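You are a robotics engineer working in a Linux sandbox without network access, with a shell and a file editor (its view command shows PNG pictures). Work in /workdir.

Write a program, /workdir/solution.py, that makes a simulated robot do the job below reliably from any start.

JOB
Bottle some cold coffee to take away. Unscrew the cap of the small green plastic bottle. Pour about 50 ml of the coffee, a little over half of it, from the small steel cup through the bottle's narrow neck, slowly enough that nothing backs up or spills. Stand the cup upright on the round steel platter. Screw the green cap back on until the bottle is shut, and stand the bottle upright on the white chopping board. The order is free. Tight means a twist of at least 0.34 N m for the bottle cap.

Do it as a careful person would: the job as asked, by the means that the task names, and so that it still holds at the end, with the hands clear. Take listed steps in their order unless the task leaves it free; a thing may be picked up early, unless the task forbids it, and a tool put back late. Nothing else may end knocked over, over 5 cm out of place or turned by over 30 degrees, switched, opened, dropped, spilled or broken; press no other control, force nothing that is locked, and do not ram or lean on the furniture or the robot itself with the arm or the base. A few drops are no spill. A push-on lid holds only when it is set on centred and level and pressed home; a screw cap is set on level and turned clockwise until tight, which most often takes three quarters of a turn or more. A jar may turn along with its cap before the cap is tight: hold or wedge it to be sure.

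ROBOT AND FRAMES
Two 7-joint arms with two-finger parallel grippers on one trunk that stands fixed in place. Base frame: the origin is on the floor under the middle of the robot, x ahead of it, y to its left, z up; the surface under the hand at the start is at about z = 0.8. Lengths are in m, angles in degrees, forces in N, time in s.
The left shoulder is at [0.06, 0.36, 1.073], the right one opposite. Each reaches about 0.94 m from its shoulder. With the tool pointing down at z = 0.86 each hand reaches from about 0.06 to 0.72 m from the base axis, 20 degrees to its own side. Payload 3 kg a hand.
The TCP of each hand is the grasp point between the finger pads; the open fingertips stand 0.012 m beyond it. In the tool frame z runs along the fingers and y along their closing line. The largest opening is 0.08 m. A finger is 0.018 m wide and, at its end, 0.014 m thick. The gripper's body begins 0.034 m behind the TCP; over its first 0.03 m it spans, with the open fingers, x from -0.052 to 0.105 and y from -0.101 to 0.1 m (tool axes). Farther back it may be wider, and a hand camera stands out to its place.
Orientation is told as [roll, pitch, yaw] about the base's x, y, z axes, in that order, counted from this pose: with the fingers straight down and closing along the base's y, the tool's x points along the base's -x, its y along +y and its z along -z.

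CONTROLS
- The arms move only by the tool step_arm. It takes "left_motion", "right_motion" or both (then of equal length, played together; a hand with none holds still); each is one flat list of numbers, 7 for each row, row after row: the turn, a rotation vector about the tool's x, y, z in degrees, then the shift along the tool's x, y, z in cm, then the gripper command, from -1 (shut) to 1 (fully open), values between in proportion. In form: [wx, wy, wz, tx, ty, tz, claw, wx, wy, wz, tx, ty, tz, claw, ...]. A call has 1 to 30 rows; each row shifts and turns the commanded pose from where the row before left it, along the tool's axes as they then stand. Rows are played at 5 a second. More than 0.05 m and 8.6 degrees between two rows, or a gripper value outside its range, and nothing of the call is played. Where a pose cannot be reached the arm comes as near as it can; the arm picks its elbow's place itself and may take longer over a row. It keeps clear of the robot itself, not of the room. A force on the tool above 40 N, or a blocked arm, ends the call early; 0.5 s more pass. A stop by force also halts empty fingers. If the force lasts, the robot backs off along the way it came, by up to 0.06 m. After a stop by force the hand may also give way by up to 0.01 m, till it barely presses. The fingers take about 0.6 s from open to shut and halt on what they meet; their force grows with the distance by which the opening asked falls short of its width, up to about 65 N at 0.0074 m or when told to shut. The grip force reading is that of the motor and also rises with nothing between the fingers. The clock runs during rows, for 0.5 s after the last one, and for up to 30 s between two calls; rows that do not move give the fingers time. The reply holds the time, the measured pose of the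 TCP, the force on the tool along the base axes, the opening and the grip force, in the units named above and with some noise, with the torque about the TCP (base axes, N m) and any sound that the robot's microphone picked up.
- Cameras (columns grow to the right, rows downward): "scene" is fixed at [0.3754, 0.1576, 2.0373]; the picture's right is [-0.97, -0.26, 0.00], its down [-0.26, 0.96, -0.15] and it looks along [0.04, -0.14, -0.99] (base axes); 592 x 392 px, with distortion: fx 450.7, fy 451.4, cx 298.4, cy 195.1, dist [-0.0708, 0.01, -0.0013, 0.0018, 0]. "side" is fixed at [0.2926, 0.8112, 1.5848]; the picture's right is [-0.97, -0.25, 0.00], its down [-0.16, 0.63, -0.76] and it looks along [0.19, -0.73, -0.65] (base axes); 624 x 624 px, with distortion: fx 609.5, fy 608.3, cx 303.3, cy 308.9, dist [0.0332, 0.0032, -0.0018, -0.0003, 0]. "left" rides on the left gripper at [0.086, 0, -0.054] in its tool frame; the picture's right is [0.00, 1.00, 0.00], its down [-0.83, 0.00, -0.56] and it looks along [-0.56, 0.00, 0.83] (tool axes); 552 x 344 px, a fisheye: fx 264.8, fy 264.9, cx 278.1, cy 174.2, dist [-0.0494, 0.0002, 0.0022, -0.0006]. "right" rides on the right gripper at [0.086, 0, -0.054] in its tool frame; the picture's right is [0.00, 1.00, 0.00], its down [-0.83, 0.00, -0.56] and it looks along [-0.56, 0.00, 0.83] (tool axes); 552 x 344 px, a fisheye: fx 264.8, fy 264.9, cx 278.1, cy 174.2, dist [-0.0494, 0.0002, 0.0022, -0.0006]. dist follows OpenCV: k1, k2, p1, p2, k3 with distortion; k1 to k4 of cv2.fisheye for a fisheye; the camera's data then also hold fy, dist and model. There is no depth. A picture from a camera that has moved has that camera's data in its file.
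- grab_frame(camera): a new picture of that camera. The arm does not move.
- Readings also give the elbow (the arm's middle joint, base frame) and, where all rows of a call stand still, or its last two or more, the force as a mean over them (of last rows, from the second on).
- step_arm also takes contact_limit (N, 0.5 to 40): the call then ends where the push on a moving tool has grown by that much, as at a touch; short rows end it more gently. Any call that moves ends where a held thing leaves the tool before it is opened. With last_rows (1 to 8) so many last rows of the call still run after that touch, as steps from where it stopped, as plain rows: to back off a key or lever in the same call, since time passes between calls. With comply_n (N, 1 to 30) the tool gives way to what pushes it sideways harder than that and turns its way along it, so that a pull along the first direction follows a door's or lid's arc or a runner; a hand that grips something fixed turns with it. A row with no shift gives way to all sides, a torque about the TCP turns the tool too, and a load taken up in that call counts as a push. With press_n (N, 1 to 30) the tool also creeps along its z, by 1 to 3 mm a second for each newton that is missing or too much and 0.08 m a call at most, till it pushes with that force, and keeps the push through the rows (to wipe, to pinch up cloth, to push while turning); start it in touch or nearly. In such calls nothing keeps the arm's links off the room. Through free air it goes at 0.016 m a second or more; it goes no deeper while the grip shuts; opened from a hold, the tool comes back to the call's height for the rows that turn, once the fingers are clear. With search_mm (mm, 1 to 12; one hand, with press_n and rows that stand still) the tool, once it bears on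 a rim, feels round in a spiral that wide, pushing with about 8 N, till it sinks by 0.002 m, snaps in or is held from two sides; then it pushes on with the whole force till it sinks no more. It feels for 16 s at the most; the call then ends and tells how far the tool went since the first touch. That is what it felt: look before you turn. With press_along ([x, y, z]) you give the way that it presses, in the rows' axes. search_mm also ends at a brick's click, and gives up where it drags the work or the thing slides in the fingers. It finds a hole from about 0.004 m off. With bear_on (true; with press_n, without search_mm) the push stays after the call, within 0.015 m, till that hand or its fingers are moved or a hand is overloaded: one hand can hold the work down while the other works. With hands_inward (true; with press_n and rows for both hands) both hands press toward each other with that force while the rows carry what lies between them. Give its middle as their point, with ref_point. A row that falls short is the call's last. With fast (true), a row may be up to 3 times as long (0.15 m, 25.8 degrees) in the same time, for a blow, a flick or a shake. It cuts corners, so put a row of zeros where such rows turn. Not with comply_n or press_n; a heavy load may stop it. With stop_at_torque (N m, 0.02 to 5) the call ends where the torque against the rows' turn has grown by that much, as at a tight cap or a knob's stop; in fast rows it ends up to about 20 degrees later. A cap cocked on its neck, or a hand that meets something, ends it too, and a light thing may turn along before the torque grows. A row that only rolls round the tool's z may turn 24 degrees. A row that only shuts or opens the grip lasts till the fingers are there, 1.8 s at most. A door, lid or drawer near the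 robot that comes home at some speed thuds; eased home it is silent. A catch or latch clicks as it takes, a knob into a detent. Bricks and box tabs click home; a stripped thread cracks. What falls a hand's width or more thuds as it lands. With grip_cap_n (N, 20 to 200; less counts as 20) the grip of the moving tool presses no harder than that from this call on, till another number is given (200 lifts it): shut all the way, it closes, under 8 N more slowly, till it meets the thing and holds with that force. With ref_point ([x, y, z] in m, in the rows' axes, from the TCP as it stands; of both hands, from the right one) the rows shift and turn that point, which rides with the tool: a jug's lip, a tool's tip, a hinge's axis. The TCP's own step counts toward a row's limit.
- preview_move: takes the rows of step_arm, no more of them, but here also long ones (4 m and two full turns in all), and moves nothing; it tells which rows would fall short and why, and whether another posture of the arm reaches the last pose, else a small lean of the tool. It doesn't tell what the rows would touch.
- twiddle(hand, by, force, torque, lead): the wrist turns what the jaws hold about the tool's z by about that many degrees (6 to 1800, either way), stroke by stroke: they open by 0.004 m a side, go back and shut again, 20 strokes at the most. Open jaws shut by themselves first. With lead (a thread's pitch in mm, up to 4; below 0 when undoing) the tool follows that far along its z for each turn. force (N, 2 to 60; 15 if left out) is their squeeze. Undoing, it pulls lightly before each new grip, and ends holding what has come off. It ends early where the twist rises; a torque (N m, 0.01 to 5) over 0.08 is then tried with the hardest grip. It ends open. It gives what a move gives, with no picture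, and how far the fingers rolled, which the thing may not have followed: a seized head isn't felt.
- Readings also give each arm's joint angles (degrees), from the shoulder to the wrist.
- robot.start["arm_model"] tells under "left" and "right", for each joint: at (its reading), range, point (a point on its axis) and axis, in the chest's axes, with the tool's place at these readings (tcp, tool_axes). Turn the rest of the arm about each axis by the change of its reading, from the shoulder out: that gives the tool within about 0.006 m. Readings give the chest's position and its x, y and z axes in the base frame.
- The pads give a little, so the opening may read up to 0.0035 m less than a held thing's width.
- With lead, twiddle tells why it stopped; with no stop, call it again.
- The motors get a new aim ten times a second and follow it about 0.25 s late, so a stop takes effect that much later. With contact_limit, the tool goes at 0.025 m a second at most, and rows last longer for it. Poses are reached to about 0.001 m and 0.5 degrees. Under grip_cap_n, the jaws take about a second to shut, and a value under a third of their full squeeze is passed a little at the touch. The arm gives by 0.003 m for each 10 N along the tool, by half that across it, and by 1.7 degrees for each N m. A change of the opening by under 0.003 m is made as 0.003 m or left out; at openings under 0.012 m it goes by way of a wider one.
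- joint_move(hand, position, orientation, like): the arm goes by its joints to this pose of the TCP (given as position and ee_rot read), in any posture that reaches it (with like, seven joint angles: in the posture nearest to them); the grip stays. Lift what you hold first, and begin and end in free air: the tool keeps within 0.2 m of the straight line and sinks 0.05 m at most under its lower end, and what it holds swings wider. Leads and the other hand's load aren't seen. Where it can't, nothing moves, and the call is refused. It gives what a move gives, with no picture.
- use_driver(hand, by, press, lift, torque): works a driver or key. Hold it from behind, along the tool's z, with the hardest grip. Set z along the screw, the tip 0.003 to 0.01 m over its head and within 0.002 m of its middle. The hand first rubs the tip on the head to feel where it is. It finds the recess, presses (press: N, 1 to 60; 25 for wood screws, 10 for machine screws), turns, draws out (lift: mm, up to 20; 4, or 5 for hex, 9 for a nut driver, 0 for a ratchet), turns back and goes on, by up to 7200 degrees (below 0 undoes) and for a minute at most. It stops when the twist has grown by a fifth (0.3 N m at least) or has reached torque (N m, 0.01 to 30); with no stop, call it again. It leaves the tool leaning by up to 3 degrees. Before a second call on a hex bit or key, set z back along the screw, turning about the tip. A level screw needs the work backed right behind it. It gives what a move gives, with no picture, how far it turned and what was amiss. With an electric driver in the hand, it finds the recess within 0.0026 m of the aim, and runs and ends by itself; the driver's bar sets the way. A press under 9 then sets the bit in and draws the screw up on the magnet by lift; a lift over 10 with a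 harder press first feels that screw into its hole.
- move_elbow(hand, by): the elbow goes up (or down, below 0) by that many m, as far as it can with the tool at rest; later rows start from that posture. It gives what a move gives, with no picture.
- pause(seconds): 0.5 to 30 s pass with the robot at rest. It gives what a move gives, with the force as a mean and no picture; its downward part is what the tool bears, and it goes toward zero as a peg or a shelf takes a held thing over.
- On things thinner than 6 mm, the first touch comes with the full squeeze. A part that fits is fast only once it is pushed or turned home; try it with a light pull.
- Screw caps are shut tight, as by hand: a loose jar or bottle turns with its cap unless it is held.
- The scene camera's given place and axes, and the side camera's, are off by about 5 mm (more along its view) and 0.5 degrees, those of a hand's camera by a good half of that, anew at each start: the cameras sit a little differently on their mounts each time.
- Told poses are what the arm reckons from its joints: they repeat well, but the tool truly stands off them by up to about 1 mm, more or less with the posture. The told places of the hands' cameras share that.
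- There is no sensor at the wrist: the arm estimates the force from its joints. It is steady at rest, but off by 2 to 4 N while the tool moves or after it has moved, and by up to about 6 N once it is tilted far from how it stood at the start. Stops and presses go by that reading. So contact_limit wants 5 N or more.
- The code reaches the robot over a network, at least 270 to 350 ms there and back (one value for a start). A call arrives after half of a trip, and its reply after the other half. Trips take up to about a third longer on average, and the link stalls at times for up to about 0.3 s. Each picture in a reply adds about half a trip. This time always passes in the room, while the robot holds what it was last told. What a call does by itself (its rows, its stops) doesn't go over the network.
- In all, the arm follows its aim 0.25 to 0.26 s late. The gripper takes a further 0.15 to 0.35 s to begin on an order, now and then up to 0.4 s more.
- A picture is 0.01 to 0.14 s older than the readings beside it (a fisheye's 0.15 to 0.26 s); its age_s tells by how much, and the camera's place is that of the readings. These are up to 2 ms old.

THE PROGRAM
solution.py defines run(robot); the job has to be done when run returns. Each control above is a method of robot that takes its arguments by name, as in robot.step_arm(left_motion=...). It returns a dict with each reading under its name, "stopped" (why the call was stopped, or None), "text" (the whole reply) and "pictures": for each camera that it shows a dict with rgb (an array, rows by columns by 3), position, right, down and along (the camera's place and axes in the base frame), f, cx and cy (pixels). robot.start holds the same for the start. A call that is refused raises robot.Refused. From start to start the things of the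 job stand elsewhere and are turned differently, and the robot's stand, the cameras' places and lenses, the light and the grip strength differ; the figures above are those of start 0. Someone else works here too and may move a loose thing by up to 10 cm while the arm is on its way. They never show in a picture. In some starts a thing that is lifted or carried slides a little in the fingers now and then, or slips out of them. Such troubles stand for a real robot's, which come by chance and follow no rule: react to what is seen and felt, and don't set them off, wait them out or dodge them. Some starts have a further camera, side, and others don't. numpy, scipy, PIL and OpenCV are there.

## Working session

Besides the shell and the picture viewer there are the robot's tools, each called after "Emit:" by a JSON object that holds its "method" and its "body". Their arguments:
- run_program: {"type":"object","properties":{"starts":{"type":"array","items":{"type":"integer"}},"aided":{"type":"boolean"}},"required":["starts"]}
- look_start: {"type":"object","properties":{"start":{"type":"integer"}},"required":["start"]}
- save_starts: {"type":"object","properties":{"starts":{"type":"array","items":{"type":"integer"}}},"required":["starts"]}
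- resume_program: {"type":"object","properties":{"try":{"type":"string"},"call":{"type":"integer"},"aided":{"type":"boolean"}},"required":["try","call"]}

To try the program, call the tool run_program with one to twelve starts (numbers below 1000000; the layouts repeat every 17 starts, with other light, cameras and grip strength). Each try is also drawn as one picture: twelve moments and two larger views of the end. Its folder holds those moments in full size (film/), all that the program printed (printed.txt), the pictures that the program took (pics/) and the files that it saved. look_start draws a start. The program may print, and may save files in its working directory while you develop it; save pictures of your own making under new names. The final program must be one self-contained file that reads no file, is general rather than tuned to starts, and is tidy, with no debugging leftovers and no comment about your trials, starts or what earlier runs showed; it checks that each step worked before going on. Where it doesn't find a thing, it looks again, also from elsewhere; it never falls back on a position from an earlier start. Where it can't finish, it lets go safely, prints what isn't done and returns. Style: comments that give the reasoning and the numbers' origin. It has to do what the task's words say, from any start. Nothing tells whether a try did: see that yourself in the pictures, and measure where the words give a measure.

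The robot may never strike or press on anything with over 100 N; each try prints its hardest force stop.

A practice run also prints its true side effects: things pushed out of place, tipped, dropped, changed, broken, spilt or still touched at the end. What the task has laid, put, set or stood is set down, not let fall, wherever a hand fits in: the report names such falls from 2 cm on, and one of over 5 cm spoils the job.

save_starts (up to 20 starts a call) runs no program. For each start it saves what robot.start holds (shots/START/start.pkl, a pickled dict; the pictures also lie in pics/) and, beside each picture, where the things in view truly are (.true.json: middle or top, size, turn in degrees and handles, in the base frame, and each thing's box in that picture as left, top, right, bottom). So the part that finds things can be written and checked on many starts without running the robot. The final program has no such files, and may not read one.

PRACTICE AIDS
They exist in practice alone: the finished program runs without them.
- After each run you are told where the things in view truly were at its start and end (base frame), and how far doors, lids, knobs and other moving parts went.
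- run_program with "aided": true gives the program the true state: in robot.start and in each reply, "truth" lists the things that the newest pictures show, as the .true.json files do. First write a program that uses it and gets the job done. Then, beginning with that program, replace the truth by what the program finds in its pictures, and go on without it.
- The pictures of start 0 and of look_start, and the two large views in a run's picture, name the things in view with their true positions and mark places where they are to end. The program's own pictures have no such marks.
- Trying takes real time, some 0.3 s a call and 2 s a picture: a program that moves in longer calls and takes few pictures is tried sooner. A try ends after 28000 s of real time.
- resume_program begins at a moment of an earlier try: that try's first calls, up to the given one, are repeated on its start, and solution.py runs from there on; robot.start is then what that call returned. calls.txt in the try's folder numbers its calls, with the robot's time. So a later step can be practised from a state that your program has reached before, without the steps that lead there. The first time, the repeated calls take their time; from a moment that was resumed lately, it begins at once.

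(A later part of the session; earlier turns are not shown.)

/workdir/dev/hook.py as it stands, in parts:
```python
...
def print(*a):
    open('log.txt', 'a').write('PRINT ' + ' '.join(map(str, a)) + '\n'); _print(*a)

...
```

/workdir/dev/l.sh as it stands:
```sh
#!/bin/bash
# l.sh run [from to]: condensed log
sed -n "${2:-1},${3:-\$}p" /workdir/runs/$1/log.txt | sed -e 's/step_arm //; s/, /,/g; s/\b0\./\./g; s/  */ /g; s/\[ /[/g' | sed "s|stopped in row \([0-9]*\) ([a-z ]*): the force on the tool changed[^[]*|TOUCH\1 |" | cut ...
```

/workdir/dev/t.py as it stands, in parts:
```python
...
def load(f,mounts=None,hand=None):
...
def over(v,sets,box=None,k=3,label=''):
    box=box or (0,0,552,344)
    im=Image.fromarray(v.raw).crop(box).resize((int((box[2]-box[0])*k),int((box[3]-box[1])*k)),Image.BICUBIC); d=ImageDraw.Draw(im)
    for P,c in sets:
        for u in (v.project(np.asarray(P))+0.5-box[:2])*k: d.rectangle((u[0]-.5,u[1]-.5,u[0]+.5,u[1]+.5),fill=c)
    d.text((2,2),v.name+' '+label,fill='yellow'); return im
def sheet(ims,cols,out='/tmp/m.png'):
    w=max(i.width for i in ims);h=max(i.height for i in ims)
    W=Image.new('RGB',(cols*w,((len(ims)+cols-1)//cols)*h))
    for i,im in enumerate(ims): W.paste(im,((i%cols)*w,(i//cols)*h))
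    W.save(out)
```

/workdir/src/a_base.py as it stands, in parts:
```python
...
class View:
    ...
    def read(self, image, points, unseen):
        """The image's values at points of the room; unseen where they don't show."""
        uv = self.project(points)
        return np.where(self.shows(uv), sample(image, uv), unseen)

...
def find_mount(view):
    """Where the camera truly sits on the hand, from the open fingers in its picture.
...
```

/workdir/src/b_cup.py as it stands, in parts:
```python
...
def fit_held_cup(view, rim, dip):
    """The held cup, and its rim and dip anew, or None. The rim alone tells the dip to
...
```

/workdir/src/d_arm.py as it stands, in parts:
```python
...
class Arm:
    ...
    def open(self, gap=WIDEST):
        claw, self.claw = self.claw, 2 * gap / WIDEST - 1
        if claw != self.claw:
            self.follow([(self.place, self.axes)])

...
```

Emit:
{"method": "run_program", "body": {"starts": [43,44,45,46,47,48,49,50,51,53], "aided": true}}

```text
start 43: the program ran to its end; ended at 220 s after 122 calls; force stops 0; side effects: none; picture: runs/032_start43/film.png
truly, at the start (base frame, m): lime juice bottle middle [0.461, 0.045, 0.871], turned 44.0 degrees; steel cup middle [0.564, 0.173, 0.838], turned -123.0 degrees; platter top [0.51, 0.42, 0.804], turned 180.0 degrees; white chopping board top [0.519, -0.44, 0.814], turned -7.0 degrees; salt pot cap middle [0.503, -0.271, 0.965], turned -7.0 degrees; bottle cap middle [0.461, 0.045, 0.938], turned 44.0 degrees; salt pot middle [0.503, -0.271, 0.887], turned -7.0 degrees; slice of bread middle [0.767, -0.337, 1.004]; slice of bread middle [0.769, -0.336, 0.991]; slice of bread middle [0.769, -0.337, 0.979]; left press dial middle [0.66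, -0.3, 0.864], turned to 0.0 degrees (shut 0.0, open 240.0); slice of bread middle [0.769, -0.337, 0.966]; drip tray middle [0.678, -0.404, 0.915], turned 180.0 degrees; left press lid middle [0.867, -0.284, 1.051], turned to 17.5 degrees (shut 0.0, open 42.0)
truly, at the end (base frame, m): lime juice bottle middle [0.461, 0.045, 0.871], turned 43.0 degrees; steel cup middle [0.565, 0.174, 0.838], turned -92.0 degrees; platter top [0.51, 0.42, 0.804], turned 180.0 degrees; white chopping board top [0.519, -0.44, 0.814], turned -7.0 degrees; steel platter middle [0.51, 0.42, 0.811], turned 180.0 degrees; salt pot cap middle [0.503, -0.271, 0.965], turned -7.0 degrees; right counter drawer middle [0.554, 0.197, 0.676], slid to 0.0 (shut 0.0, open 0.38); drip tray middle [0.678, -0.404, 0.915], turned 180.0 degrees; bottle cap middle [0.514, -0.449, 0.822], turned -174.0 degrees; slice of cheese middle [0.75, 0.275, 0.811]; slice of cheese middle [0.75, 0.275, 0.808]; side plate middle [0.75, 0.275, 0.81], turned 180.0 degrees; slice of bread middle [0.711, 0.087, 0.81]; salt pot middle [0.503, -0.271, 0.887], turned -7.0 degrees; chopping board middle [0.524, -0.402, 0.807], turned -7.0 degrees; right press dial middle [0.66, -0.565, 0.864], turned to 0.0 degrees (shut 0.0, open 240.0)
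truly, parts that move: left press dial turns from 0 (shut) to 240 (open) degrees: 0 at the start, 0 to 0 on the way, 0 at the end; left press lid turns from 0 (shut) to 42 (open) degrees: 17.5 at the start, 17.5 to 17.5 on the way, 17.5 at the end; right counter drawer slides from 0 (shut) to 380 (open) mm: 0 at the start, 0 to 0 on the way, 0 at the end; right press dial turns from 0 (shut) to 240 (open) degrees: 0 at the start, 0 to 0 on the way, 0 at the end; left counter drawer slides from 0 (shut) to 380 (open) mm: 0 at the start, 0 to 0 on the way, 0 at the end
Poured about 52 ml.
Trying to stand the cup on the platter: the cup's rim doesn't show
Trying to stand the cup on the platter: the cup's rim doesn't show
Trying to stand the cup on the platter: the cup's rim doesn't show
Not done: stand the cup on the platter; find the board again; screw the cap on; stand the bottle on the board.

start 44: the program ran to its end; ended at 267 s after 146 calls; force stops 0; side effects: none; picture: runs/032_start44/film.png
truly, at the start (base frame, m): lime juice bottle middle [0.547, -0.088, 0.871], turned -176.0 degrees; steel cup middle [0.471, 0.122, 0.838], turned -25.0 degrees; platter top [0.44, 0.303, 0.804], turned 7.0 degrees; white chopping board top [0.487, -0.419, 0.814], turned 179.0 degrees; slice of bread middle [0.717, -0.386, 1.004]; slice of bread middle [0.719, -0.386, 0.991]; slice of bread middle [0.719, -0.387, 0.979]; slice of bread middle [0.719, -0.386, 0.966]; bottle cap middle [0.547, -0.088, 0.938], turned -176.0 degrees; left press lid middle [0.817, -0.333, 1.051], turned to 17.5 degrees (shut 0.0, open 42.0); left press dial middle [0.611, -0.35, 0.864], turned to 0.0 degrees (shut 0.0, open 240.0); drip tray middle [0.628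, -0.454, 0.915], turned -180.0 degrees; salt pot cap middle [0.52, -0.585, 0.965], turned 179.0 degrees; lid middle [0.95, 0.3, 1.067], turned -85.0 degrees; slice of cheese middle [0.7, 0.225, 0.811]; slice of cheese middle [0.7, 0.225, 0.808]
truly, at the end (base frame, m): lime juice bottle middle [0.497, -0.385, 0.885], turned 61.0 degrees; steel cup middle [0.443, 0.304, 0.842], turned -4.0 degrees; platter top [0.44, 0.303, 0.804], turned 7.0 degrees; white chopping board top [0.487, -0.419, 0.814], turned 179.0 degrees; bottle cap middle [0.497, -0.385, 0.952], turned 159.0 degrees; salt pot cap middle [0.52, -0.585, 0.965], turned 179.0 degrees; drip tray middle [0.628, -0.454, 0.915], turned -180.0 degrees; slice of bread middle [0.717, -0.386, 1.004]; left press dial middle [0.611, -0.35, 0.864], turned to 0.0 degrees (shut 0.0, open 240.0); slice of bread middle [0.719, -0.386, 0.991]; slice of bread middle [0.719, -0.387, 0.979]; slice of bread middle [0.719, -0.386, 0.966]; salt pot middle [0.52, -0.585, 0.887], turned 179.0 degrees; chopping board middle [0.486, -0.457, 0.807], turned 179.0 degrees; right press dial middle [0.611, -0.615, 0.864], turned to 0.0 degrees (shut 0.0, open 240.0); left press lid middle [0.817, -0.333, 1.051], turned to 17.5 degrees (shut 0.0, open 42.0)
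truly, parts that move: left press lid turns from 0 (shut) to 42 (open) degrees: 17.5 at the start, 17.5 to 17.5 on the way, 17.5 at the end; left press dial turns from 0 (shut) to 240 (open) degrees: 0 at the start, 0 to 0 on the way, 0 at the end; right press dial turns from 0 (shut) to 240 (open) degrees: 0 at the start, 0 to 0 on the way, 0 at the end; right press lid turns from 0 (shut) to 42 (open) degrees: 20.5 at the start, 20.5 to 20.5 on the way, 20.5 at the end; right counter drawer slides from 0 (shut) to 380 (open) mm: 0 at the start, 0 to 0 on the way, 0 at the end
Poured about 53 ml.
Done.

start 45: the program ran to its end; ended at 323 s after 186 calls; force stops 0; side effects: none; picture: runs/032_start45/film.png
truly, at the start (base frame, m): lime juice bottle middle [0.409, 0.142, 0.871], turned 91.0 degrees; steel cup middle [0.433, 0.362, 0.838], turned 156.0 degrees; platter top [0.458, 0.63, 0.804], turned -94.0 degrees; white chopping board top [0.463, -0.35, 0.814], turned -180.0 degrees; slice of bread middle [0.717, -0.186, 1.004]; slice of bread middle [0.719, -0.186, 0.991]; left press lid middle [0.817, -0.133, 1.051], turned to 17.5 degrees (shut 0.0, open 42.0); slice of bread middle [0.719, -0.187, 0.979]; slice of bread middle [0.719, -0.186, 0.966]; bottle cap middle [0.409, 0.142, 0.938], turned 91.0 degrees; left press dial middle [0.611, -0.15, 0.864], turned to 0.0 degrees (shut 0.0, open 240.0); drip tray middle [0.628, -0.254, 0.915], turned -180.0 degrees
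truly, at the end (base frame, m): lime juice bottle middle [0.465, -0.346, 0.885], turned -59.0 degrees; steel cup middle [0.46, 0.629, 0.842], turned -171.0 degrees; platter top [0.458, 0.63, 0.804], turned -94.0 degrees; white chopping board top [0.463, -0.35, 0.814], turned -180.0 degrees; bottle cap middle [0.465, -0.346, 0.952], turned 41.0 degrees; salt pot cap middle [0.499, -0.516, 0.965], turned -180.0 degrees; drip tray middle [0.628, -0.254, 0.915], turned -180.0 degrees; salt pot middle [0.499, -0.516, 0.887], turned -180.0 degrees; right press dial middle [0.611, -0.415, 0.864], turned to 0.0 degrees (shut 0.0, open 240.0); chopping board middle [0.463, -0.388, 0.807], turned -180.0 degrees; slice of bread middle [0.717, -0.186, 1.004]; slice of bread middle [0.719, -0.186, 0.991]; slice of bread middle [0.719, -0.187, 0.979]; left press dial middle [0.611, -0.15, 0.864], turned to 0.0 degrees (shut 0.0, open 240.0); slice of bread middle [0.719, -0.186, 0.966]; right press lid middle [0.82, -0.377, 1.058], turned to 20.5 degrees (shut 0.0, open 42.0)
truly, parts that move: left press lid turns from 0 (shut) to 42 (open) degrees: 17.5 at the start, 17.5 to 17.5 on the way, 17.5 at the end; left press dial turns from 0 (shut) to 240 (open) degrees: 0 at the start, 0 to 0 on the way, 0 at the end; right press dial turns from 0 (shut) to 240 (open) degrees: 0 at the start, 0 to 0 on the way, 0 at the end; right press lid turns from 0 (shut) to 42 (open) degrees: 20.5 at the start, 20.5 to 20.5 on the way, 20.5 at the end; right counter drawer slides from 0 (shut) to 380 (open) mm: 0 at the start, 0 to 0 on the way, 0 at the end; left counter drawer slides from 0 (shut) to 380 (open) mm: 0 at the start, 0 to 0 on the way, 0 at the end
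Poured about 48 ml.
Trying to stand the cup on the platter: the cup's rim doesn't show
Done.

start 46: the program ran to its end; ended at 280 s after 154 calls; force stops 0; side effects: none; picture: runs/032_start46/film.png
truly, at the start (base frame, m): lime juice bottle middle [0.313, 0.053, 0.871], turned 22.0 degrees; steel cup middle [0.387, 0.329, 0.838], turned 64.0 degrees; platter top [0.41, 0.52, 0.804], turned 180.0 degrees; white chopping board top [0.413, -0.4, 0.814], turned 180.0 degrees; left press lid middle [0.767, -0.184, 1.051], turned to 17.5 degrees (shut 0.0, open 42.0); slice of bread middle [0.667, -0.237, 1.004]; slice of bread middle [0.669, -0.236, 0.991]; slice of bread middle [0.669, -0.237, 0.979]; slice of bread middle [0.669, -0.237, 0.966]; drip tray middle [0.578, -0.304, 0.915], turned 180.0 degrees; left press dial middle [0.561, -0.2, 0.864], turned to 0.0 degrees (shut 0.0, open 240.0); right press lid middle [0.77, -0.428, 1.058], turned to 20.5 degrees (shut 0.0, open 42.0); sandwich press plug middle [0.982, 0.04, 1.16], turned -90.0 degrees; lid middle [0.9, 0.45, 1.067], turned -85.0 degrees; steel platter middle [0.41, 0.52, 0.811], turned 180.0 degrees; slice of tomato middle [0.595, 0.54, 0.808], turned 180.0 degrees
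truly, at the end (base frame, m): lime juice bottle middle [0.409, -0.396, 0.885], turned -121.0 degrees; steel cup middle [0.413, 0.524, 0.842], turned 102.0 degrees; platter top [0.41, 0.52, 0.804], turned 180.0 degrees; white chopping board top [0.413, -0.4, 0.814], turned 180.0 degrees; bottle cap middle [0.409, -0.396, 0.952], turned -30.0 degrees; salt pot cap middle [0.449, -0.566, 0.965], turned 180.0 degrees; drip tray middle [0.578, -0.304, 0.915], turned 180.0 degrees; salt pot middle [0.449, -0.566, 0.887], turned 180.0 degrees; chopping board middle [0.413, -0.438, 0.807], turned 180.0 degrees; right press dial middle [0.56, -0.465, 0.864], turned to 0.0 degrees (shut 0.0, open 240.0); slice of bread middle [0.667, -0.237, 1.004]; slice of bread middle [0.669, -0.236, 0.991]; left press dial middle [0.561, -0.2, 0.864], turned to 0.0 degrees (shut 0.0, open 240.0); slice of bread middle [0.669, -0.237, 0.979]; slice of bread middle [0.669, -0.237, 0.966]; right press lid middle [0.77, -0.428, 1.058], turned to 20.5 degrees (shut 0.0, open 42.0)
truly, parts that move: left press lid turns from 0 (shut) to 42 (open) degrees: 17.5 at the start, 17.5 to 17.5 on the way, 17.5 at the end; left press dial turns from 0 (shut) to 240 (open) degrees: 0 at the start, 0 to 0 on the way, 0 at the end; right press lid turns from 0 (shut) to 42 (open) degrees: 20.5 at the start, 20.5 to 20.5 on the way, 20.5 at the end; right press dial turns from 0 (shut) to 240 (open) degrees: 0 at the start, 0 to 0 on the way, 0 at the end; right counter drawer slides from 0 (shut) to 380 (open) mm: 0 at the start, 0 to 0 on the way, 0 at the end; left counter drawer slides from 0 (shut) to 380 (open) mm: 0 at the start, 0 to 0 on the way, 0 at the end
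Poured about 46 ml.
Done.

start 47: the program ran to its end; ended at 318 s after 182 calls; force stops 1, the hardest at 40 N; side effects: none; picture: runs/032_start47/film.png
truly, at the start (base frame, m): lime juice bottle middle [0.414, 0.27, 0.871], turned 9.0 degrees; steel cup middle [0.509, 0.328, 0.838], turned 96.0 degrees; platter top [0.44, 0.701, 0.804], turned -85.0 degrees; white chopping board top [0.442, -0.319, 0.814], turned -174.0 degrees; bottle cap middle [0.414, 0.27, 0.938], turned 9.0 degrees; slice of bread middle [0.717, -0.187, 1.004]; slice of bread middle [0.661, 0.121, 0.81]; slice of bread middle [0.719, -0.186, 0.991]; left press dial middle [0.611, -0.15, 0.864], turned to 0.0 degrees (shut 0.0, open 240.0); slice of bread middle [0.719, -0.187, 0.979]; slice of bread middle [0.719, -0.187, 0.966]; left press lid middle [0.817, -0.134, 1.051], turned to 17.5 degrees (shut 0.0, open 42.0); slice of bread middle [0.661, 0.237, 0.81]
truly, at the end (base frame, m): lime juice bottle middle [0.461, 0.113, 0.871], turned -16.0 degrees; steel cup middle [0.444, 0.698, 0.842], turned 140.0 degrees; platter top [0.44, 0.701, 0.804], turned -85.0 degrees; white chopping board top [0.442, -0.319, 0.814], turned -174.0 degrees; salt pot cap middle [0.495, -0.481, 0.965], turned -174.0 degrees; bottle cap middle [0.442, -0.311, 0.822], turned 115.0 degrees; drip tray middle [0.628, -0.254, 0.915], turned 180.0 degrees; salt pot middle [0.495, -0.481, 0.887], turned -174.0 degrees; chopping board middle [0.446, -0.357, 0.807], turned -174.0 degrees; right press dial middle [0.61, -0.415, 0.864], turned to 0.0 degrees (shut 0.0, open 240.0); left press dial middle [0.611, -0.15, 0.864], turned to 0.0 degrees (shut 0.0, open 240.0);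 slice of bread middle [0.717, -0.187, 1.004]; slice of bread middle [0.719, -0.186, 0.991]; slice of bread middle [0.719, -0.187, 0.979]; slice of bread middle [0.719, -0.187, 0.966]; right press lid middle [0.82, -0.378, 1.058], turned to 20.5 degrees (shut 0.0, open 42.0)
truly, parts that move: left press dial turns from 0 (shut) to 240 (open) degrees: 0 at the start, 0 to 0 on the way, 0 at the end; left press lid turns from 0 (shut) to 42 (open) degrees: 17.5 at the start, 17.5 to 17.5 on the way, 17.5 at the end; right press dial turns from 0 (shut) to 240 (open) degrees: 0 at the start, 0 to 0 on the way, 0 at the end; right press lid turns from 0 (shut) to 42 (open) degrees: 20.5 at the start, 20.5 to 20.5 on the way, 20.5 at the end; right counter drawer slides from 0 (shut) to 380 (open) mm: 0 at the start, 0 to 0 on the way, 0 at the end; left counter drawer slides from 0 (shut) to 380 (open) mm: 0 at the start, 0 to 0 on the way, 0 at the end
Poured about 50 ml.
Trying to stand the cup on the platter: the cup isn't seen standing
Trying to stand the cup on the platter: no hold on the cup
Trying to stand the cup on the platter: no hold on the cup
Not done: stand the cup on the platter; find the board again; screw the cap on; stand the bottle on the board.

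start 48: the program ran to its end; ended at 264 s after 146 calls; force stops 0; side effects: none; picture: runs/032_start48/film.png
truly, at the start (base frame, m): lime juice bottle middle [0.404, -0.02, 0.871], turned 39.0 degrees; steel cup middle [0.491, 0.152, 0.838], turned -83.0 degrees; platter top [0.386, 0.48, 0.804], turned 171.0 degrees; white chopping board top [0.408, -0.45, 0.814], turned 172.0 degrees; lid middle [0.9, 0.3, 1.067], turned -85.0 degrees; bottle cap middle [0.404, -0.02, 0.938], turned 39.0 degrees; slice of cheese middle [0.65, 0.225, 0.811]; slice of cheese middle [0.65, 0.225, 0.808]; side plate middle [0.65, 0.225, 0.81], turned 180.0 degrees; slice of tomato middle [0.595, 0.39, 0.808], turned -180.0 degrees; slice of cucumber middle [0.665, 0.38, 0.807], turned -180.0 degrees; slice of tomato middle [0.595, 0.46, 0.808], turned -140.0 degrees; slice of cucumber middle [0.67, 0.435, 0.807], turned -130.0 degrees; slice of bread middle [0.667, -0.386, 1.004]; slice of cucumber middle [0.73, 0.385, 0.807], turned -30.0 degrees; left press lid middle [0.767, -0.333, 1.051], turned to 17.5 degrees (shut 0.0, open 42.0)
truly, at the end (base frame, m): lime juice bottle middle [0.412, -0.433, 0.885], turned -92.0 degrees; steel cup middle [0.389, 0.479, 0.842], turned -41.0 degrees; platter top [0.386, 0.48, 0.804], turned 171.0 degrees; white chopping board top [0.408, -0.45, 0.814], turned 172.0 degrees; bottle cap middle [0.412, -0.433, 0.952], turned 6.0 degrees; salt pot cap middle [0.42, -0.62, 0.965], turned 172.0 degrees; drip tray middle [0.578, -0.454, 0.915], turned -180.0 degrees; salt pot middle [0.42, -0.62, 0.887], turned 172.0 degrees; chopping board middle [0.403, -0.488, 0.807], turned 172.0 degrees; left press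 dial middle [0.561, -0.35, 0.864], turned to 0.0 degrees (shut 0.0, open 240.0); slice of bread middle [0.667, -0.386, 1.004]; slice of bread middle [0.669, -0.386, 0.991]; slice of bread middle [0.669, -0.387, 0.979]; slice of bread middle [0.669, -0.386, 0.966]; right press dial middle [0.561, -0.615, 0.864], turned to 0.0 degrees (shut 0.0, open 240.0); left press lid middle [0.767, -0.333, 1.051], turned to 17.5 degrees (shut 0.0, open 42.0)
truly, parts that move: left press lid turns from 0 (shut) to 42 (open) degrees: 17.5 at the start, 17.5 to 17.5 on the way, 17.5 at the end; left press dial turns from 0 (shut) to 240 (open) degrees: 0 at the start, 0 to 0 on the way, 0 at the end; right press lid turns from 0 (shut) to 42 (open) degrees: 20.5 at the start, 20.5 to 20.5 on the way, 20.5 at the end; right counter drawer slides from 0 (shut) to 380 (open) mm: 0 at the start, 0 to 0 on the way, 0 at the end; right press dial turns from 0 (shut) to 240 (open) degrees: 0 at the start, 0 to 0 on the way, 0 at the end; left counter drawer slides from 0 (shut) to 380 (open) mm: 0 at the start, 0 to 0 on the way, 0 at the end
Poured about 51 ml.
Done.

start 49: the program ran to its end; ended at 112 s after 76 calls; force stops 0; side effects: none; picture: runs/032_start49/film.png
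truly, at the start (base frame, m): lime juice bottle middle [0.543, -0.031, 0.871], turned 75.0 degrees; steel cup middle [0.521, 0.251, 0.838], turned -46.0 degrees; platter top [0.455, 0.604, 0.804], turned 0.0 degrees; white chopping board top [0.445, -0.424, 0.814], turned -174.0 degrees; slice of bread middle [0.717, -0.287, 1.004]; slice of bread middle [0.719, -0.286, 0.991]; slice of bread middle [0.719, -0.287, 0.979]; left press lid middle [0.817, -0.234, 1.051], turned to 17.5 degrees (shut 0.0, open 42.0); slice of bread middle [0.719, -0.287, 0.966]; drip tray middle [0.628, -0.354, 0.915], turned 180.0 degrees; left press dial middle [0.611, -0.25, 0.864], turned to 0.0 degrees (shut 0.0, open 240.0); bottle cap middle [0.543, -0.031, 0.938], turned 75.0 degrees; right press lid middle [0.82, -0.478, 1.058], turned to 20.5 degrees (shut 0.0, open 42.0); lid middle [0.95, 0.4, 1.067], turned -85.0 degrees; slice of cheese middle [0.7, 0.325, 0.811]; slice of cheese middle [0.7, 0.325, 0.808]
truly, at the end (base frame, m): lime juice bottle middle [0.543, -0.031, 0.871], turned 75.0 degrees; steel cup middle [0.521, 0.251, 0.838], turned -46.0 degrees; platter top [0.455, 0.604, 0.804], turned 0.0 degrees; white chopping board top [0.445, -0.424, 0.814], turned -174.0 degrees; bottle cap middle [0.543, -0.031, 0.938], turned 75.0 degrees; slice of bread middle [0.717, -0.287, 1.004]; steel platter middle [0.455, 0.604, 0.811], turned 0.0 degrees; slice of bread middle [0.719, -0.286, 0.991]; slice of bread middle [0.719, -0.287, 0.979]; left press dial middle [0.611, -0.25, 0.864], turned to 0.0 degrees (shut 0.0, open 240.0); slice of bread middle [0.719, -0.287, 0.966]
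truly, parts that move: left press lid turns from 0 (shut) to 42 (open) degrees: 17.5 at the start, 17.5 to 17.5 on the way, 17.5 at the end; left press dial turns from 0 (shut) to 240 (open) degrees: 0 at the start, 0 to 0 on the way, 0 at the end; right press lid turns from 0 (shut) to 42 (open) degrees: 20.5 at the start, 20.5 to 20.5 on the way, 20.5 at the end; right press dial turns from 0 (shut) to 240 (open) degrees: 0 at the start, 0 to 0 on the way, 0 at the end
Trying to find the things: no sight of the platter
Trying to find the things: no sight of the platter, left fingers
Trying to find the things: no sight of the platter, left fingers
Not done: find the things; unscrew the cap; pour the coffee; stand the cup on the platter; find the board again; screw the cap on; stand the bottle on the board.

start 50: the program ran to its end; ended at 272 s after 146 calls; force stops 0; side effects: none; picture: runs/032_start50/film.png
truly, at the start (base frame, m): lime juice bottle middle [0.583, -0.044, 0.871], turned -176.0 degrees; steel cup middle [0.55, 0.215, 0.838], turned 45.0 degrees; platter top [0.465, 0.565, 0.804], turned 88.0 degrees; white chopping board top [0.513, -0.5, 0.814], turned 180.0 degrees; slice of bread middle [0.767, -0.337, 1.004]; slice of bread middle [0.769, -0.336, 0.991]; slice of bread middle [0.769, -0.337, 0.979]; slice of bread middle [0.769, -0.337, 0.966]; left press lid middle [0.867, -0.284, 1.051], turned to 17.5 degrees (shut 0.0, open 42.0); bottle cap middle [0.583, -0.044, 0.938], turned -176.0 degrees; drip tray middle [0.678, -0.404, 0.915], turned 180.0 degrees; left press dial middle [0.66, -0.3, 0.864], turned to 0.0 degrees (shut 0.0, open 240.0); slice of cheese middle [0.75, 0.275, 0.811]; slice of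 cheese middle [0.75, 0.275, 0.808]; side plate middle [0.75, 0.275, 0.81], turned 180.0 degrees; slice of bread middle [0.711, 0.087, 0.81]
truly, at the end (base frame, m): lime juice bottle middle [0.509, -0.494, 0.885], turned 61.0 degrees; steel cup middle [0.469, 0.564, 0.842], turned 89.0 degrees; platter top [0.465, 0.565, 0.804], turned 88.0 degrees; white chopping board top [0.513, -0.5, 0.814], turned 180.0 degrees; bottle cap middle [0.509, -0.494, 0.952], turned 161.0 degrees; salt pot cap middle [0.549, -0.666, 0.965], turned 180.0 degrees; drip tray middle [0.678, -0.404, 0.915], turned 180.0 degrees; salt pot middle [0.549, -0.666, 0.887], turned 180.0 degrees; chopping board middle [0.513, -0.538, 0.807], turned 180.0 degrees; right press dial middle [0.66, -0.565, 0.864], turned to 0.0 degrees (shut 0.0, open 240.0); slice of bread middle [0.767, -0.337, 1.004]; slice of bread middle [0.769, -0.336, 0.991]; left press dial middle [0.66, -0.3, 0.864], turned to 0.0 degrees (shut 0.0, open 240.0); slice of bread middle [0.769, -0.337, 0.979]; slice of bread middle [0.769, -0.337, 0.966]; slice of bread middle [0.711, -0.029, 0.81]
truly, parts that move: left press lid turns from 0 (shut) to 42 (open) degrees: 17.5 at the start, 17.5 to 17.5 on the way, 17.5 at the end; left press dial turns from 0 (shut) to 240 (open) degrees: 0 at the start, 0 to 0 on the way, 0 at the end; right press dial turns from 0 (shut) to 240 (open) degrees: 0 at the start, 0 to 0 on the way, 0 at the end; right counter drawer slides from 0 (shut) to 380 (open) mm: 0 at the start, 0 to 0 on the way, 0 at the end; left counter drawer slides from 0 (shut) to 380 (open) mm: 0 at the start, 0 to 0 on the way, 0 at the end
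Poured about 50 ml.
Done.

start 51: the program ran to its end; ended at 266 s after 146 calls; force stops 0; side effects: none; picture: runs/032_start51/film.png
truly, at the start (base frame, m): lime juice bottle middle [0.523, -0.014, 0.871], turned -157.0 degrees; steel cup middle [0.478, 0.149, 0.838], turned -26.0 degrees; platter top [0.507, 0.396, 0.804], turned 95.0 degrees; white chopping board top [0.553, -0.357, 0.814], turned -173.0 degrees; slice of bread middle [0.767, -0.387, 1.004]; slice of bread middle [0.769, -0.386, 0.991]; left press lid middle [0.867, -0.334, 1.051], turned to 17.5 degrees (shut 0.0, open 42.0); slice of bread middle [0.769, -0.387, 0.979]; bottle cap middle [0.523, -0.014, 0.938], turned -157.0 degrees; slice of bread middle [0.769, -0.387, 0.966]; salt pot cap middle [0.61, -0.517, 0.965], turned -173.0 degrees; drip tray middle [0.678, -0.454, 0.915], turned 180.0 degrees; left press dial middle [0.66, -0.35, 0.864], turned to 0.0 degrees (shut 0.0, open 240.0); steel platter middle [0.507, 0.396, 0.811], turned 95.0 degrees
truly, at the end (base frame, m): lime juice bottle middle [0.552, -0.351, 0.885], turned 79.0 degrees; steel cup middle [0.509, 0.387, 0.842], turned 5.0 degrees; platter top [0.507, 0.396, 0.804], turned 95.0 degrees; white chopping board top [0.553, -0.357, 0.814], turned -173.0 degrees; bottle cap middle [0.552, -0.351, 0.952], turned 175.0 degrees; salt pot cap middle [0.61, -0.517, 0.965], turned -173.0 degrees; drip tray middle [0.678, -0.454, 0.915], turned 180.0 degrees; left press dial middle [0.66, -0.35, 0.864], turned to 0.0 degrees (shut 0.0, open 240.0); slice of bread middle [0.767, -0.387, 1.004]; slice of bread middle [0.769, -0.386, 0.991]; slice of bread middle [0.769, -0.387, 0.979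]; slice of bread middle [0.769, -0.387, 0.966]; salt pot middle [0.61, -0.517, 0.887], turned -173.0 degrees; chopping board middle [0.558, -0.394, 0.807], turned -173.0 degrees; left press lid middle [0.867, -0.334, 1.051], turned to 17.5 degrees (shut 0.0, open 42.0); right press dial middle [0.66, -0.615, 0.864], turned to 0.0 degrees (shut 0.0, open 240.0)
truly, parts that move: left press lid turns from 0 (shut) to 42 (open) degrees: 17.5 at the start, 17.5 to 17.5 on the way, 17.5 at the end; left press dial turns from 0 (shut) to 240 (open) degrees: 0 at the start, 0 to 0 on the way, 0 at the end; right counter drawer slides from 0 (shut) to 380 (open) mm: 0 at the start, 0 to 0 on the way, 0 at the end; right press dial turns from 0 (shut) to 240 (open) degrees: 0 at the start, 0 to 0 on the way, 0 at the end; left counter drawer slides from 0 (shut) to 380 (open) mm: 0 at the start, 0 to 0 on the way, 0 at the end
Poured about 52 ml.
Done.

start 53: the program ran to its end; ended at 276 s after 148 calls; force stops 0; side effects: none; picture: runs/032_start53/film.png
truly, at the start (base frame, m): lime juice bottle middle [0.48, 0.055, 0.871], turned -165.0 degrees; steel cup middle [0.508, 0.239, 0.838], turned -52.0 degrees; platter top [0.429, 0.614, 0.804], turned 0.0 degrees; white chopping board top [0.479, -0.404, 0.814], turned -7.0 degrees; salt pot cap middle [0.464, -0.235, 0.965], turned -7.0 degrees; slice of bread middle [0.717, -0.287, 1.004]; slice of bread middle [0.719, -0.286, 0.991]; slice of bread middle [0.719, -0.287, 0.979]; left press lid middle [0.817, -0.234, 1.051], turned to 17.5 degrees (shut 0.0, open 42.0); slice of bread middle [0.719, -0.287, 0.966]; bottle cap middle [0.48, 0.055, 0.938], turned -165.0 degrees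; salt pot middle [0.464, -0.235, 0.887], turned -7.0 degrees; left press dial middle [0.611, -0.25, 0.864], turned to 0.0 degrees (shut 0.0, open 240.0); drip tray middle [0.628, -0.354, 0.915], turned 180.0 degrees; slice of tomato middle [0.645, 0.49, 0.808], turned 180.0 degrees; slice of bread middle [0.661, 0.021, 0.81]
truly, at the end (base frame, m): lime juice bottle middle [0.474, -0.408, 0.885], turned 58.0 degrees; steel cup middle [0.436, 0.617, 0.842], turned -5.0 degrees; platter top [0.429, 0.614, 0.804], turned 0.0 degrees; white chopping board top [0.479, -0.404, 0.814], turned -7.0 degrees; bottle cap middle [0.474, -0.408, 0.952], turned 160.0 degrees; salt pot cap middle [0.464, -0.235, 0.965], turned -7.0 degrees; drip tray middle [0.628, -0.354, 0.915], turned 180.0 degrees; salt pot middle [0.464, -0.235, 0.887], turned -7.0 degrees; chopping board middle [0.484, -0.366, 0.807], turned -7.0 degrees; right press dial middle [0.61, -0.515, 0.864], turned to 0.0 degrees (shut 0.0, open 240.0); slice of bread middle [0.717, -0.287, 1.004]; slice of bread middle [0.719, -0.286, 0.991]; slice of bread middle [0.719, -0.287, 0.979]; left press dial middle [0.611, -0.25, 0.864], turned to 0.0 degrees (shut 0.0, open 240.0); slice of bread middle [0.719, -0.287, 0.966]; right press lid middle [0.82, -0.478, 1.058], turned to 20.5 degrees (shut 0.0, open 42.0)
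truly, parts that move: left press lid turns from 0 (shut) to 42 (open) degrees: 17.5 at the start, 17.5 to 17.5 on the way, 17.5 at the end; left press dial turns from 0 (shut) to 240 (open) degrees: 0 at the start, 0 to 0 on the way, 0 at the end; right press dial turns from 0 (shut) to 240 (open) degrees: 0 at the start, 0 to 0 on the way, 0 at the end; right press lid turns from 0 (shut) to 42 (open) degrees: 20.5 at the start, 20.5 to 20.5 on the way, 20.5 at the end; right counter drawer slides from 0 (shut) to 380 (open) mm: 0 at the start, 0 to 0 on the way, 0 at the end; left counter drawer slides from 0 (shut) to 380 (open) mm: 0 at the start, 0 to 0 on the way, 0 at the end
Poured about 54 ml.
Done.
```

```bash
cd /workdir; for s in 43 45 47; do echo == $s; W=170 dev/l.sh 032_start$s | grep -B7 -A2 -m1 "PRINT Trying"; done; W=100 dev/l.sh 032_start49 | head -12
```

```text
== 43
75 left t 137.1 [.4753,.0819,.9708] [-.2,-.7,-1.7] [-.13,-.02,.17] .0557 34.7 [18 0 10 136 34 46 72]
76 left t 140.3 [.4947,.1324,.9701] [.0,-.9,-1.4] [-.29,-.12,-.11] .0557 35.0 [5 12 1 130 65 81 37]
 [.0226 .0002 -.0034 21.9313] Cup([.4924 .1276 .9925] tilt .3 33.6ml) true tilt 1
PRINT Poured about 52 ml.
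79 left t 147.8 [.4053,.5819,.9172] [.1,-1.9,-2.0] [-.27,-.27,-.17] .0557 40.0 [-25 15 -32 138 63 88 24]
82 left t 151.7 [.4057,.5812,.9271] [-.3,-1.3,-2.4] [-.34,-.14,-.17] .0557 39.9 [-25 13 -32 138 62 88 25]
85 left t 155.5 [.4057,.5807,.9366] [-.2,-1.5,-2.1] [-.31,-.16,-.08] .0557 39.4 [-25 12 -32 138 62 88 26]
PRINT Trying to stand the cup on the platter: the cup's rim doesn't show
86 left t 156.9 [.4043,.5813,.9174] [-.1,-1.4,-1.2] [-.13,.01,-.01] .0557 40.2 [-25 14 -32 138 63 88 24]
89 left t 160.7 [.4044,.5817,.9272] [.1,-.8,-1.3] [-.27,-.09,-.18] .0557 39.4 [-25 13 -32 138 62 88 25]
== 45
 [.0196 -.0001 -.0002 19.9404] Cup([.3707 .6801 .9193] tilt .2 37.7ml) true tilt 0
 find_platter [.46 .628 .804] true [.458,.63,.804] -94.0 None
109 left t 188.4 [.4542,.6306,.8907] [.0,.6,-1.0] [.17,.21,-.31] .0562 35.6 [-24 19 -31 140 90 78 25]
 [.0194 -. -.0002 20.0255] Cup([.4599 .6272 .9088] tilt .2 38.2ml) true tilt 0
112 left {'contact_limit': 6} t 194.0 TOUCH13 [.4547,.6309,.861] [-1.0,.9,-.5] [.19,-.02,-.29] .0562 36.3 [-25 24 -30 138 92 80 22]
115 left t 197.7 [.4544,.6302,.8709] [-.3,.0,-2.5] [.17,-.2,-.34] .0562 36.0 [-25 22 -30 138 92 80 23]
118 left t 201.5 [.4545,.6307,.8814] [-.2,2.1,-1.6] [.03,-.03,-.43] .0562 36.0 [-25 21 -30 139 91 79 24]
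PRINT Trying to stand the cup on the platter: the cup's rim doesn't show
119 left t 204.3 [.2917,.7303,.921] [.2,.3,-2.1] [.15,-.06,-.33] .0562 36.7 [-40 21 -42 133 69 94 24]
 [.0195 -.0001 -.0002 19.7428] Cup([.2974 .7268 .9389] tilt .2 37.7ml) true tilt 0
== 47
 find_platter [.444 .7 .804] true [.44,.701,.804] -85.0 None
91 left t 163.6 [.4407,.7019,.8789] [-2.4,1.0,-2.8] [-.2,-.28,-.2] .0551 36.0 [-33 26 -29 134 95 83 25]
 [.0309 -.0003 -.0046 16.5375] Cup([.4445 .7008 .9099] tilt .3 39.9ml) true tilt 1
94 left {'contact_limit': 6} t 169.0 TOUCH13 [.4401,.702,.8487] [-2.3,1.7,-.4] [.07,-.16,-.12] .0551 35.9 [-34 31 -28 132 97 84 22]
 [.0309 -.0003 -.0044 15.9665] Cup([.4446 .7003 .8795] tilt .8 40.3ml) true tilt 1
97 left t 172.7 [.4397,.7016,.8485] [-2.1,1.5,-.9] [-.15,-.21,-.21] .0799 .1 [-34 30 -28 132 97 84 22]
100 left t 176.7 [.3779,.7272,.8688] [-1.4,.0,-.8] [-.01,-.2,-.13] .0799 .1 [-39 28 -33 133 89 88 22]
PRINT Trying to stand the cup on the platter: the cup isn't seen standing
101 left t 178.9 [.3778,.7278,1.0494] [-2.3,-.1,-.6] [-.08,-.23,-.12] .0799 .1 [-34 -1 -37 138 75 80 44]
102 left t 180.6 [.3088,.7584,1.05] [-.3,.9,.8] [.09,-.13,-.21] .0799 .0 [-39 0 -42 134 66 86 44]
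1 left t 2.5 [.4197,.4995,1.2197] [-.2,-.5,.6] [.0,-.27,-.06] .0801 .1 [-5 -23 -11 118 -8 98 -15]
 find_mount [.0864 -.0002 -.0533]
 find_cup None true [.521,.251,.838] -46.0 0
 find_green [.5434 -.0271 .7999] true [.543,-.031,.871] 75.0 0
 find_mount None
 find_cup None true [.521,.251,.838] -46.0 0
 find_green None true [.543,-.031,.871] 75.0 0
 find_platter None true [.455,.604,.804] .0 None
6 left t 9.5 [.42,.2499,1.2204] [-1.1,.1,.3] [-.03,-.14,.11] .0801 .0 [5 -24 8 119 6 99 12]
 find_mount [.0864 -.0002 -.0533]
 find_cup [.5194 .2517 .8 ] true [.521,.251,.838] -46.0 0
 find_green [.5419 -.0301 .8 ] true [.543,-.031,.871] 75.0 0
```

```bash
cd /workdir; cat > /tmp/a.py <<'E'
exec(open('/workdir/dev/t.py').read())
_fe=fit_edges
def fit_edges(*a):
    r=_fe(*a); print('   ',r[0],np.round(r[1],2)); return r
ims=[]
for f,x in [('43/v081l',[.0226,.0002,-.0034,21.9]),('45/v114l',[.0194,0,0,20]),('47/v099l',[.0309,0,-.0044,16]),('49/v005l',None),('49/v010l',None),('47/v110l',None)]:
    v=load(f'runs/032_start{f}.pkl'); S=[]; print(f)
    if x: fit_held_cup(v,np.array(x[:3]),x[3])
    ims.append(over(v,S,k=1))
    if '49' in f:
        rgb=np.float32(v.raw); sh=(rgb / (rgb.mean(2, keepdims=True) + 1e-3))[rgb.mean(2) > 25]; print(np.median(sh,0),np.median(sh[np.ptp(sh, axis=1) < 0.7],0)); find_mount(v)
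sheet(ims,3)
E
python /tmp/a.py
```

```text
43/v081l
    [ 0.0246  0.0002 -0.0028 16.8227] [0.88 0.93]
    [16.5442 -0.0532] [0.44]
45/v114l
    [ 0.0196 -0.     -0.     17.2059] [0.52 0.68]
    [ 0.0197 -0.     -0.     16.8707] [0.53 0.67]
    [ 0.0196 -0.     -0.     17.2059] [0.52 0.68]
    [19.5568 -0.053 ] [0.97]
47/v099l
    [ 0.0306  0.0011 -0.0045 16.0266] [0.73 0.72]
    [ 0.0285  0.0004 -0.0037 20.5888] [0.49 0.47]
    [ 0.0292  0.0003 -0.0028 14.185 ] [0.24 0.67]
    [16.9099 -0.053 ] [0.9]
49/v005l
[1. 1. 1.] [1. 1. 1.]
    [ 0.0035  0.0021 -0.0011] [0.77]
49/v010l
[1. 1. 1.] [1. 1. 1.]
    [ 0.0036  0.0022 -0.0012] [0.77]
47/v110l
```

View /tmp/m.png

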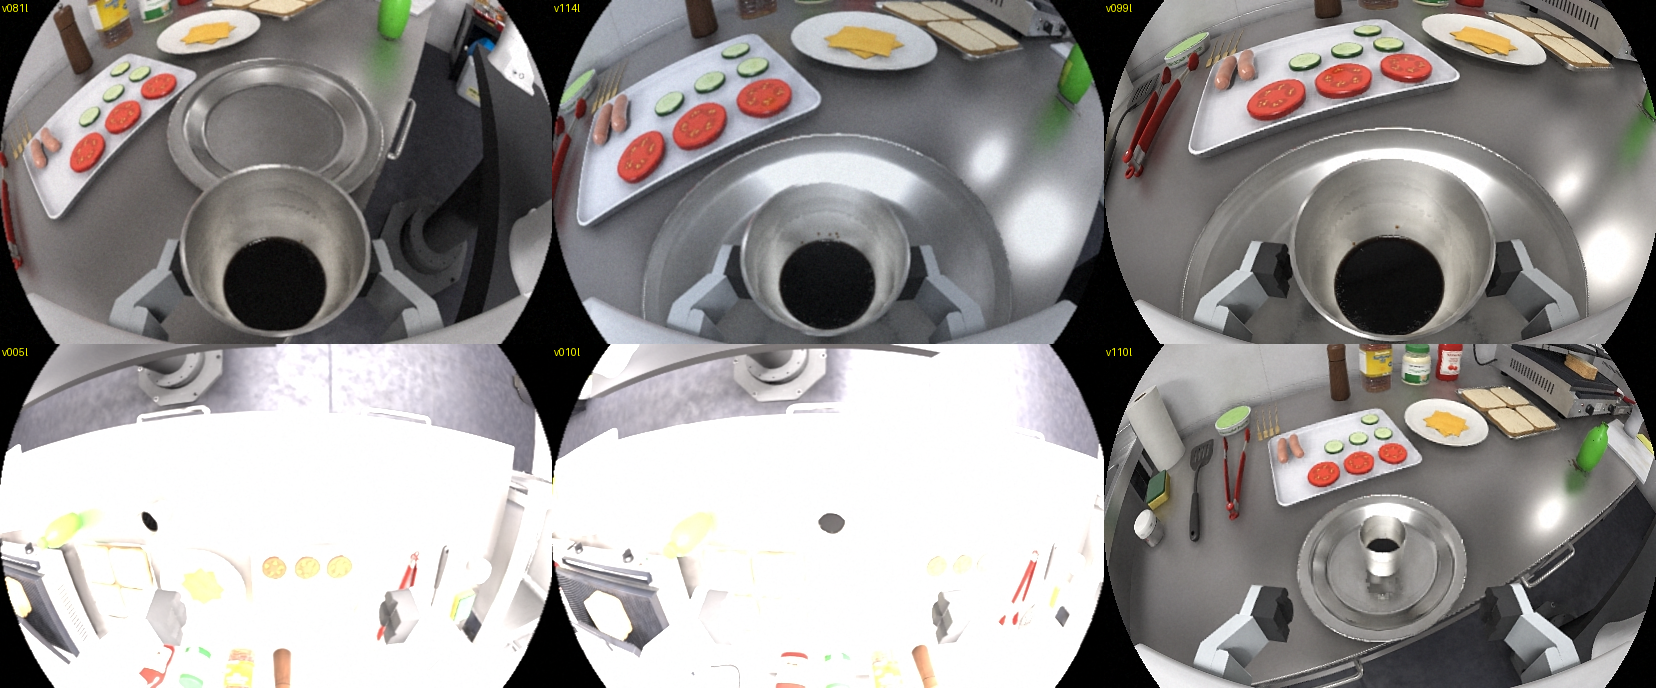

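```bash
cd /workdir; ls runs/032_start49/pics | head -12; cat > /tmp/a.py <<'E'
exec(open('/workdir/dev/t.py').read())
for r in ('032_start49','031_start42','032_start45'):
  print(r,[(v.name,int(np.median(v.raw[40:300,100:450]))) for v in map(load,sorted(glob.glob(f'runs/{r}/v*l.pkl'))[:15])])
ims=[]
for r in ('032_start49','031_start42'):
    for f in sorted(glob.glob(f'runs/{r}/pics/000*.png'))[:3]: ims.append(Image.open(f).convert('RGB').resize((500,320)))
sheet(ims,3)
E
python /tmp/a.py; cat runs/032_start49/pics/000_left.json | head -c 900
```

```text
000_left.json
000_left.png
000_right.json
000_right.png
000_scene.json
000_scene.png
000_side.json
000_side.png
003_right.json
003_right.png
006_left.json
006_left.png
032_start49 [('v005l', 255), ('v010l', 255), ('v015l', 255), ('v020l', 255), ('v025l', 255), ('v030l', 255), ('v035l', 255), ('v040l', 255), ('v045l', 255), ('v050l', 255), ('v055l', 255), ('v060l', 255), ('v065l', 255), ('v070l', 255), ('v075l', 255)]
031_start42 [('v005l', 84), ('v010l', 86), ('v015l', 81), ('v018l', 88), ('v021l', 80), ('v051l', 81), ('v054l', 80), ('v057l', 76), ('v061l', 77), ('v065l', 62), ('v068l', 50), ('v071l', 55), ('v074l', 61), ('v078l', 66), ('v081l', 99)]
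032_start45 [('v005l', 95), ('v010l', 99), ('v015l', 103), ('v018l', 103), ('v021l', 100), ('v057l', 95), ('v060l', 102), ('v063l', 103), ('v067l', 111), ('v071l', 87), ('v074l', 76), ('v077l', 85), ('v080l', 94), ('v083l', 72), ('v086l', 82)]
{"position": [0.503, 0.2975, 1.2638], "right": [-0.0003, 1.0, 0.0012], "down": [0.8263, -0.0005, 0.5631], "along": [0.5631, 0.0013, -0.8263], "f": 264.8, "cx": 278.1, "cy": 174.2, "fy": 264.9, "dist": [-0.0494, 0.0002, 0.0022, -0.0006], "model": "fisheye", "age_s": 0.194}
```

View /tmp/m.png

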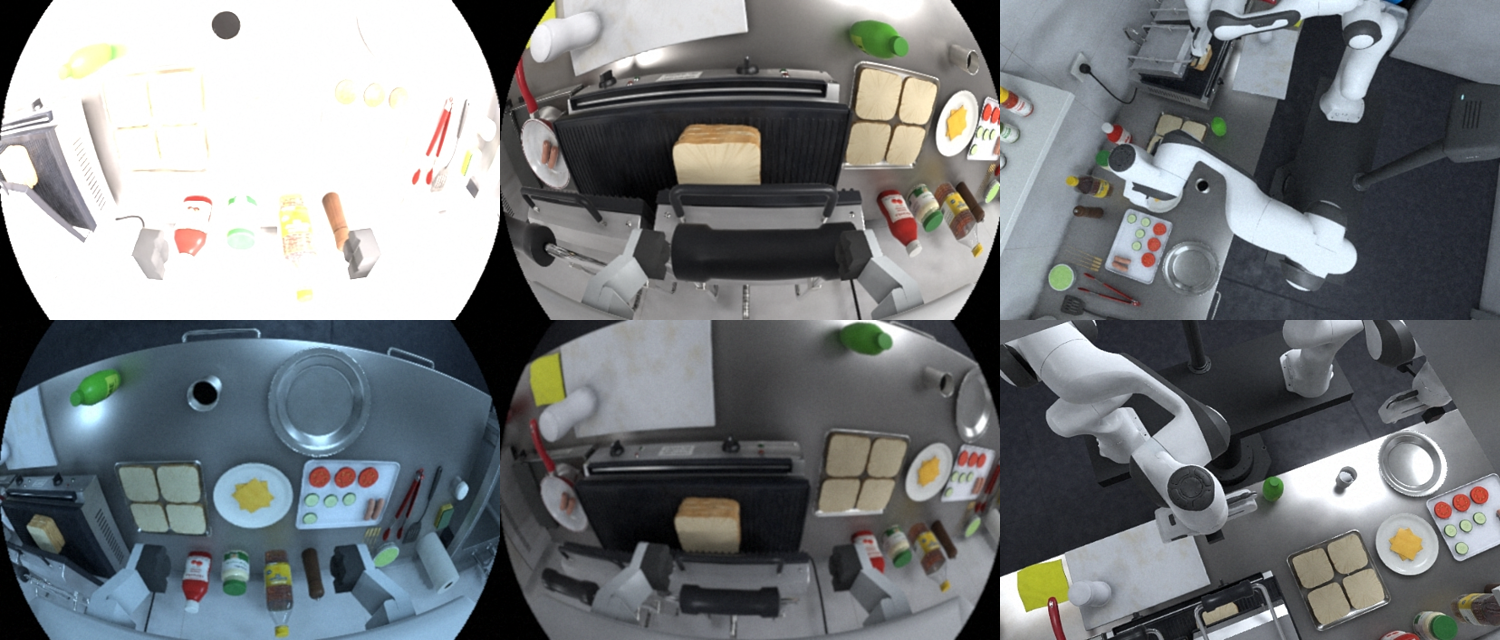

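Emit:
{"method": "save_starts", "body": {"starts": [100,101,102,103,104,105,106,107,108,109,110,111,112,113,114,115,116,117,118,119]}}

```text
shots/100: start.pkl, pics/000_scene.true.json, pics/000_right.true.json, pics/000_left.true.json, pics/000_side.true.json
shots/101: start.pkl, pics/000_scene.true.json, pics/000_right.true.json, pics/000_left.true.json, pics/000_side.true.json
shots/102: start.pkl, pics/000_scene.true.json, pics/000_right.true.json, pics/000_left.true.json, pics/000_side.true.json
shots/103: start.pkl, pics/000_scene.true.json, pics/000_right.true.json, pics/000_left.true.json, pics/000_side.true.json
shots/104: start.pkl, pics/000_scene.true.json, pics/000_right.true.json, pics/000_left.true.json, pics/000_side.true.json
shots/105: start.pkl, pics/000_scene.true.json, pics/000_right.true.json, pics/000_left.true.json, pics/000_side.true.json
shots/106: start.pkl, pics/000_scene.true.json, pics/000_right.true.json, pics/000_left.true.json, pics/000_side.true.json
shots/107: start.pkl, pics/000_scene.true.json, pics/000_right.true.json, pics/000_left.true.json, pics/000_side.true.json
shots/108: start.pkl, pics/000_scene.true.json, pics/000_right.true.json, pics/000_left.true.json, pics/000_side.true.json
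shots/109: start.pkl, pics/000_scene.true.json, pics/000_right.true.json, pics/000_left.true.json, pics/000_side.true.json
shots/110: start.pkl, pics/000_scene.true.json, pics/000_right.true.json, pics/000_left.true.json, pics/000_side.true.json
shots/111: start.pkl, pics/000_scene.true.json, pics/000_right.true.json, pics/000_left.true.json, pics/000_side.true.json
shots/112: start.pkl, pics/000_scene.true.json, pics/000_right.true.json, pics/000_left.true.json, pics/000_side.true.json
shots/113: start.pkl, pics/000_scene.true.json, pics/000_right.true.json, pics/000_left.true.json, pics/000_side.true.json
shots/114: start.pkl, pics/000_scene.true.json, pics/000_right.true.json, pics/000_left.true.json, pics/000_side.true.json
shots/115: start.pkl, pics/000_scene.true.json, pics/000_right.true.json, pics/000_left.true.json, pics/000_side.true.json
shots/116: start.pkl, pics/000_scene.true.json, pics/000_right.true.json, pics/000_left.true.json, pics/000_side.true.json
shots/117: start.pkl, pics/000_scene.true.json, pics/000_right.true.json, pics/000_left.true.json, pics/000_side.true.json
shots/118: start.pkl, pics/000_scene.true.json, pics/000_right.true.json, pics/000_left.true.json, pics/000_side.true.json
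shots/119: start.pkl, pics/000_scene.true.json, pics/000_right.true.json, pics/000_left.true.json, pics/000_side.true.json
```

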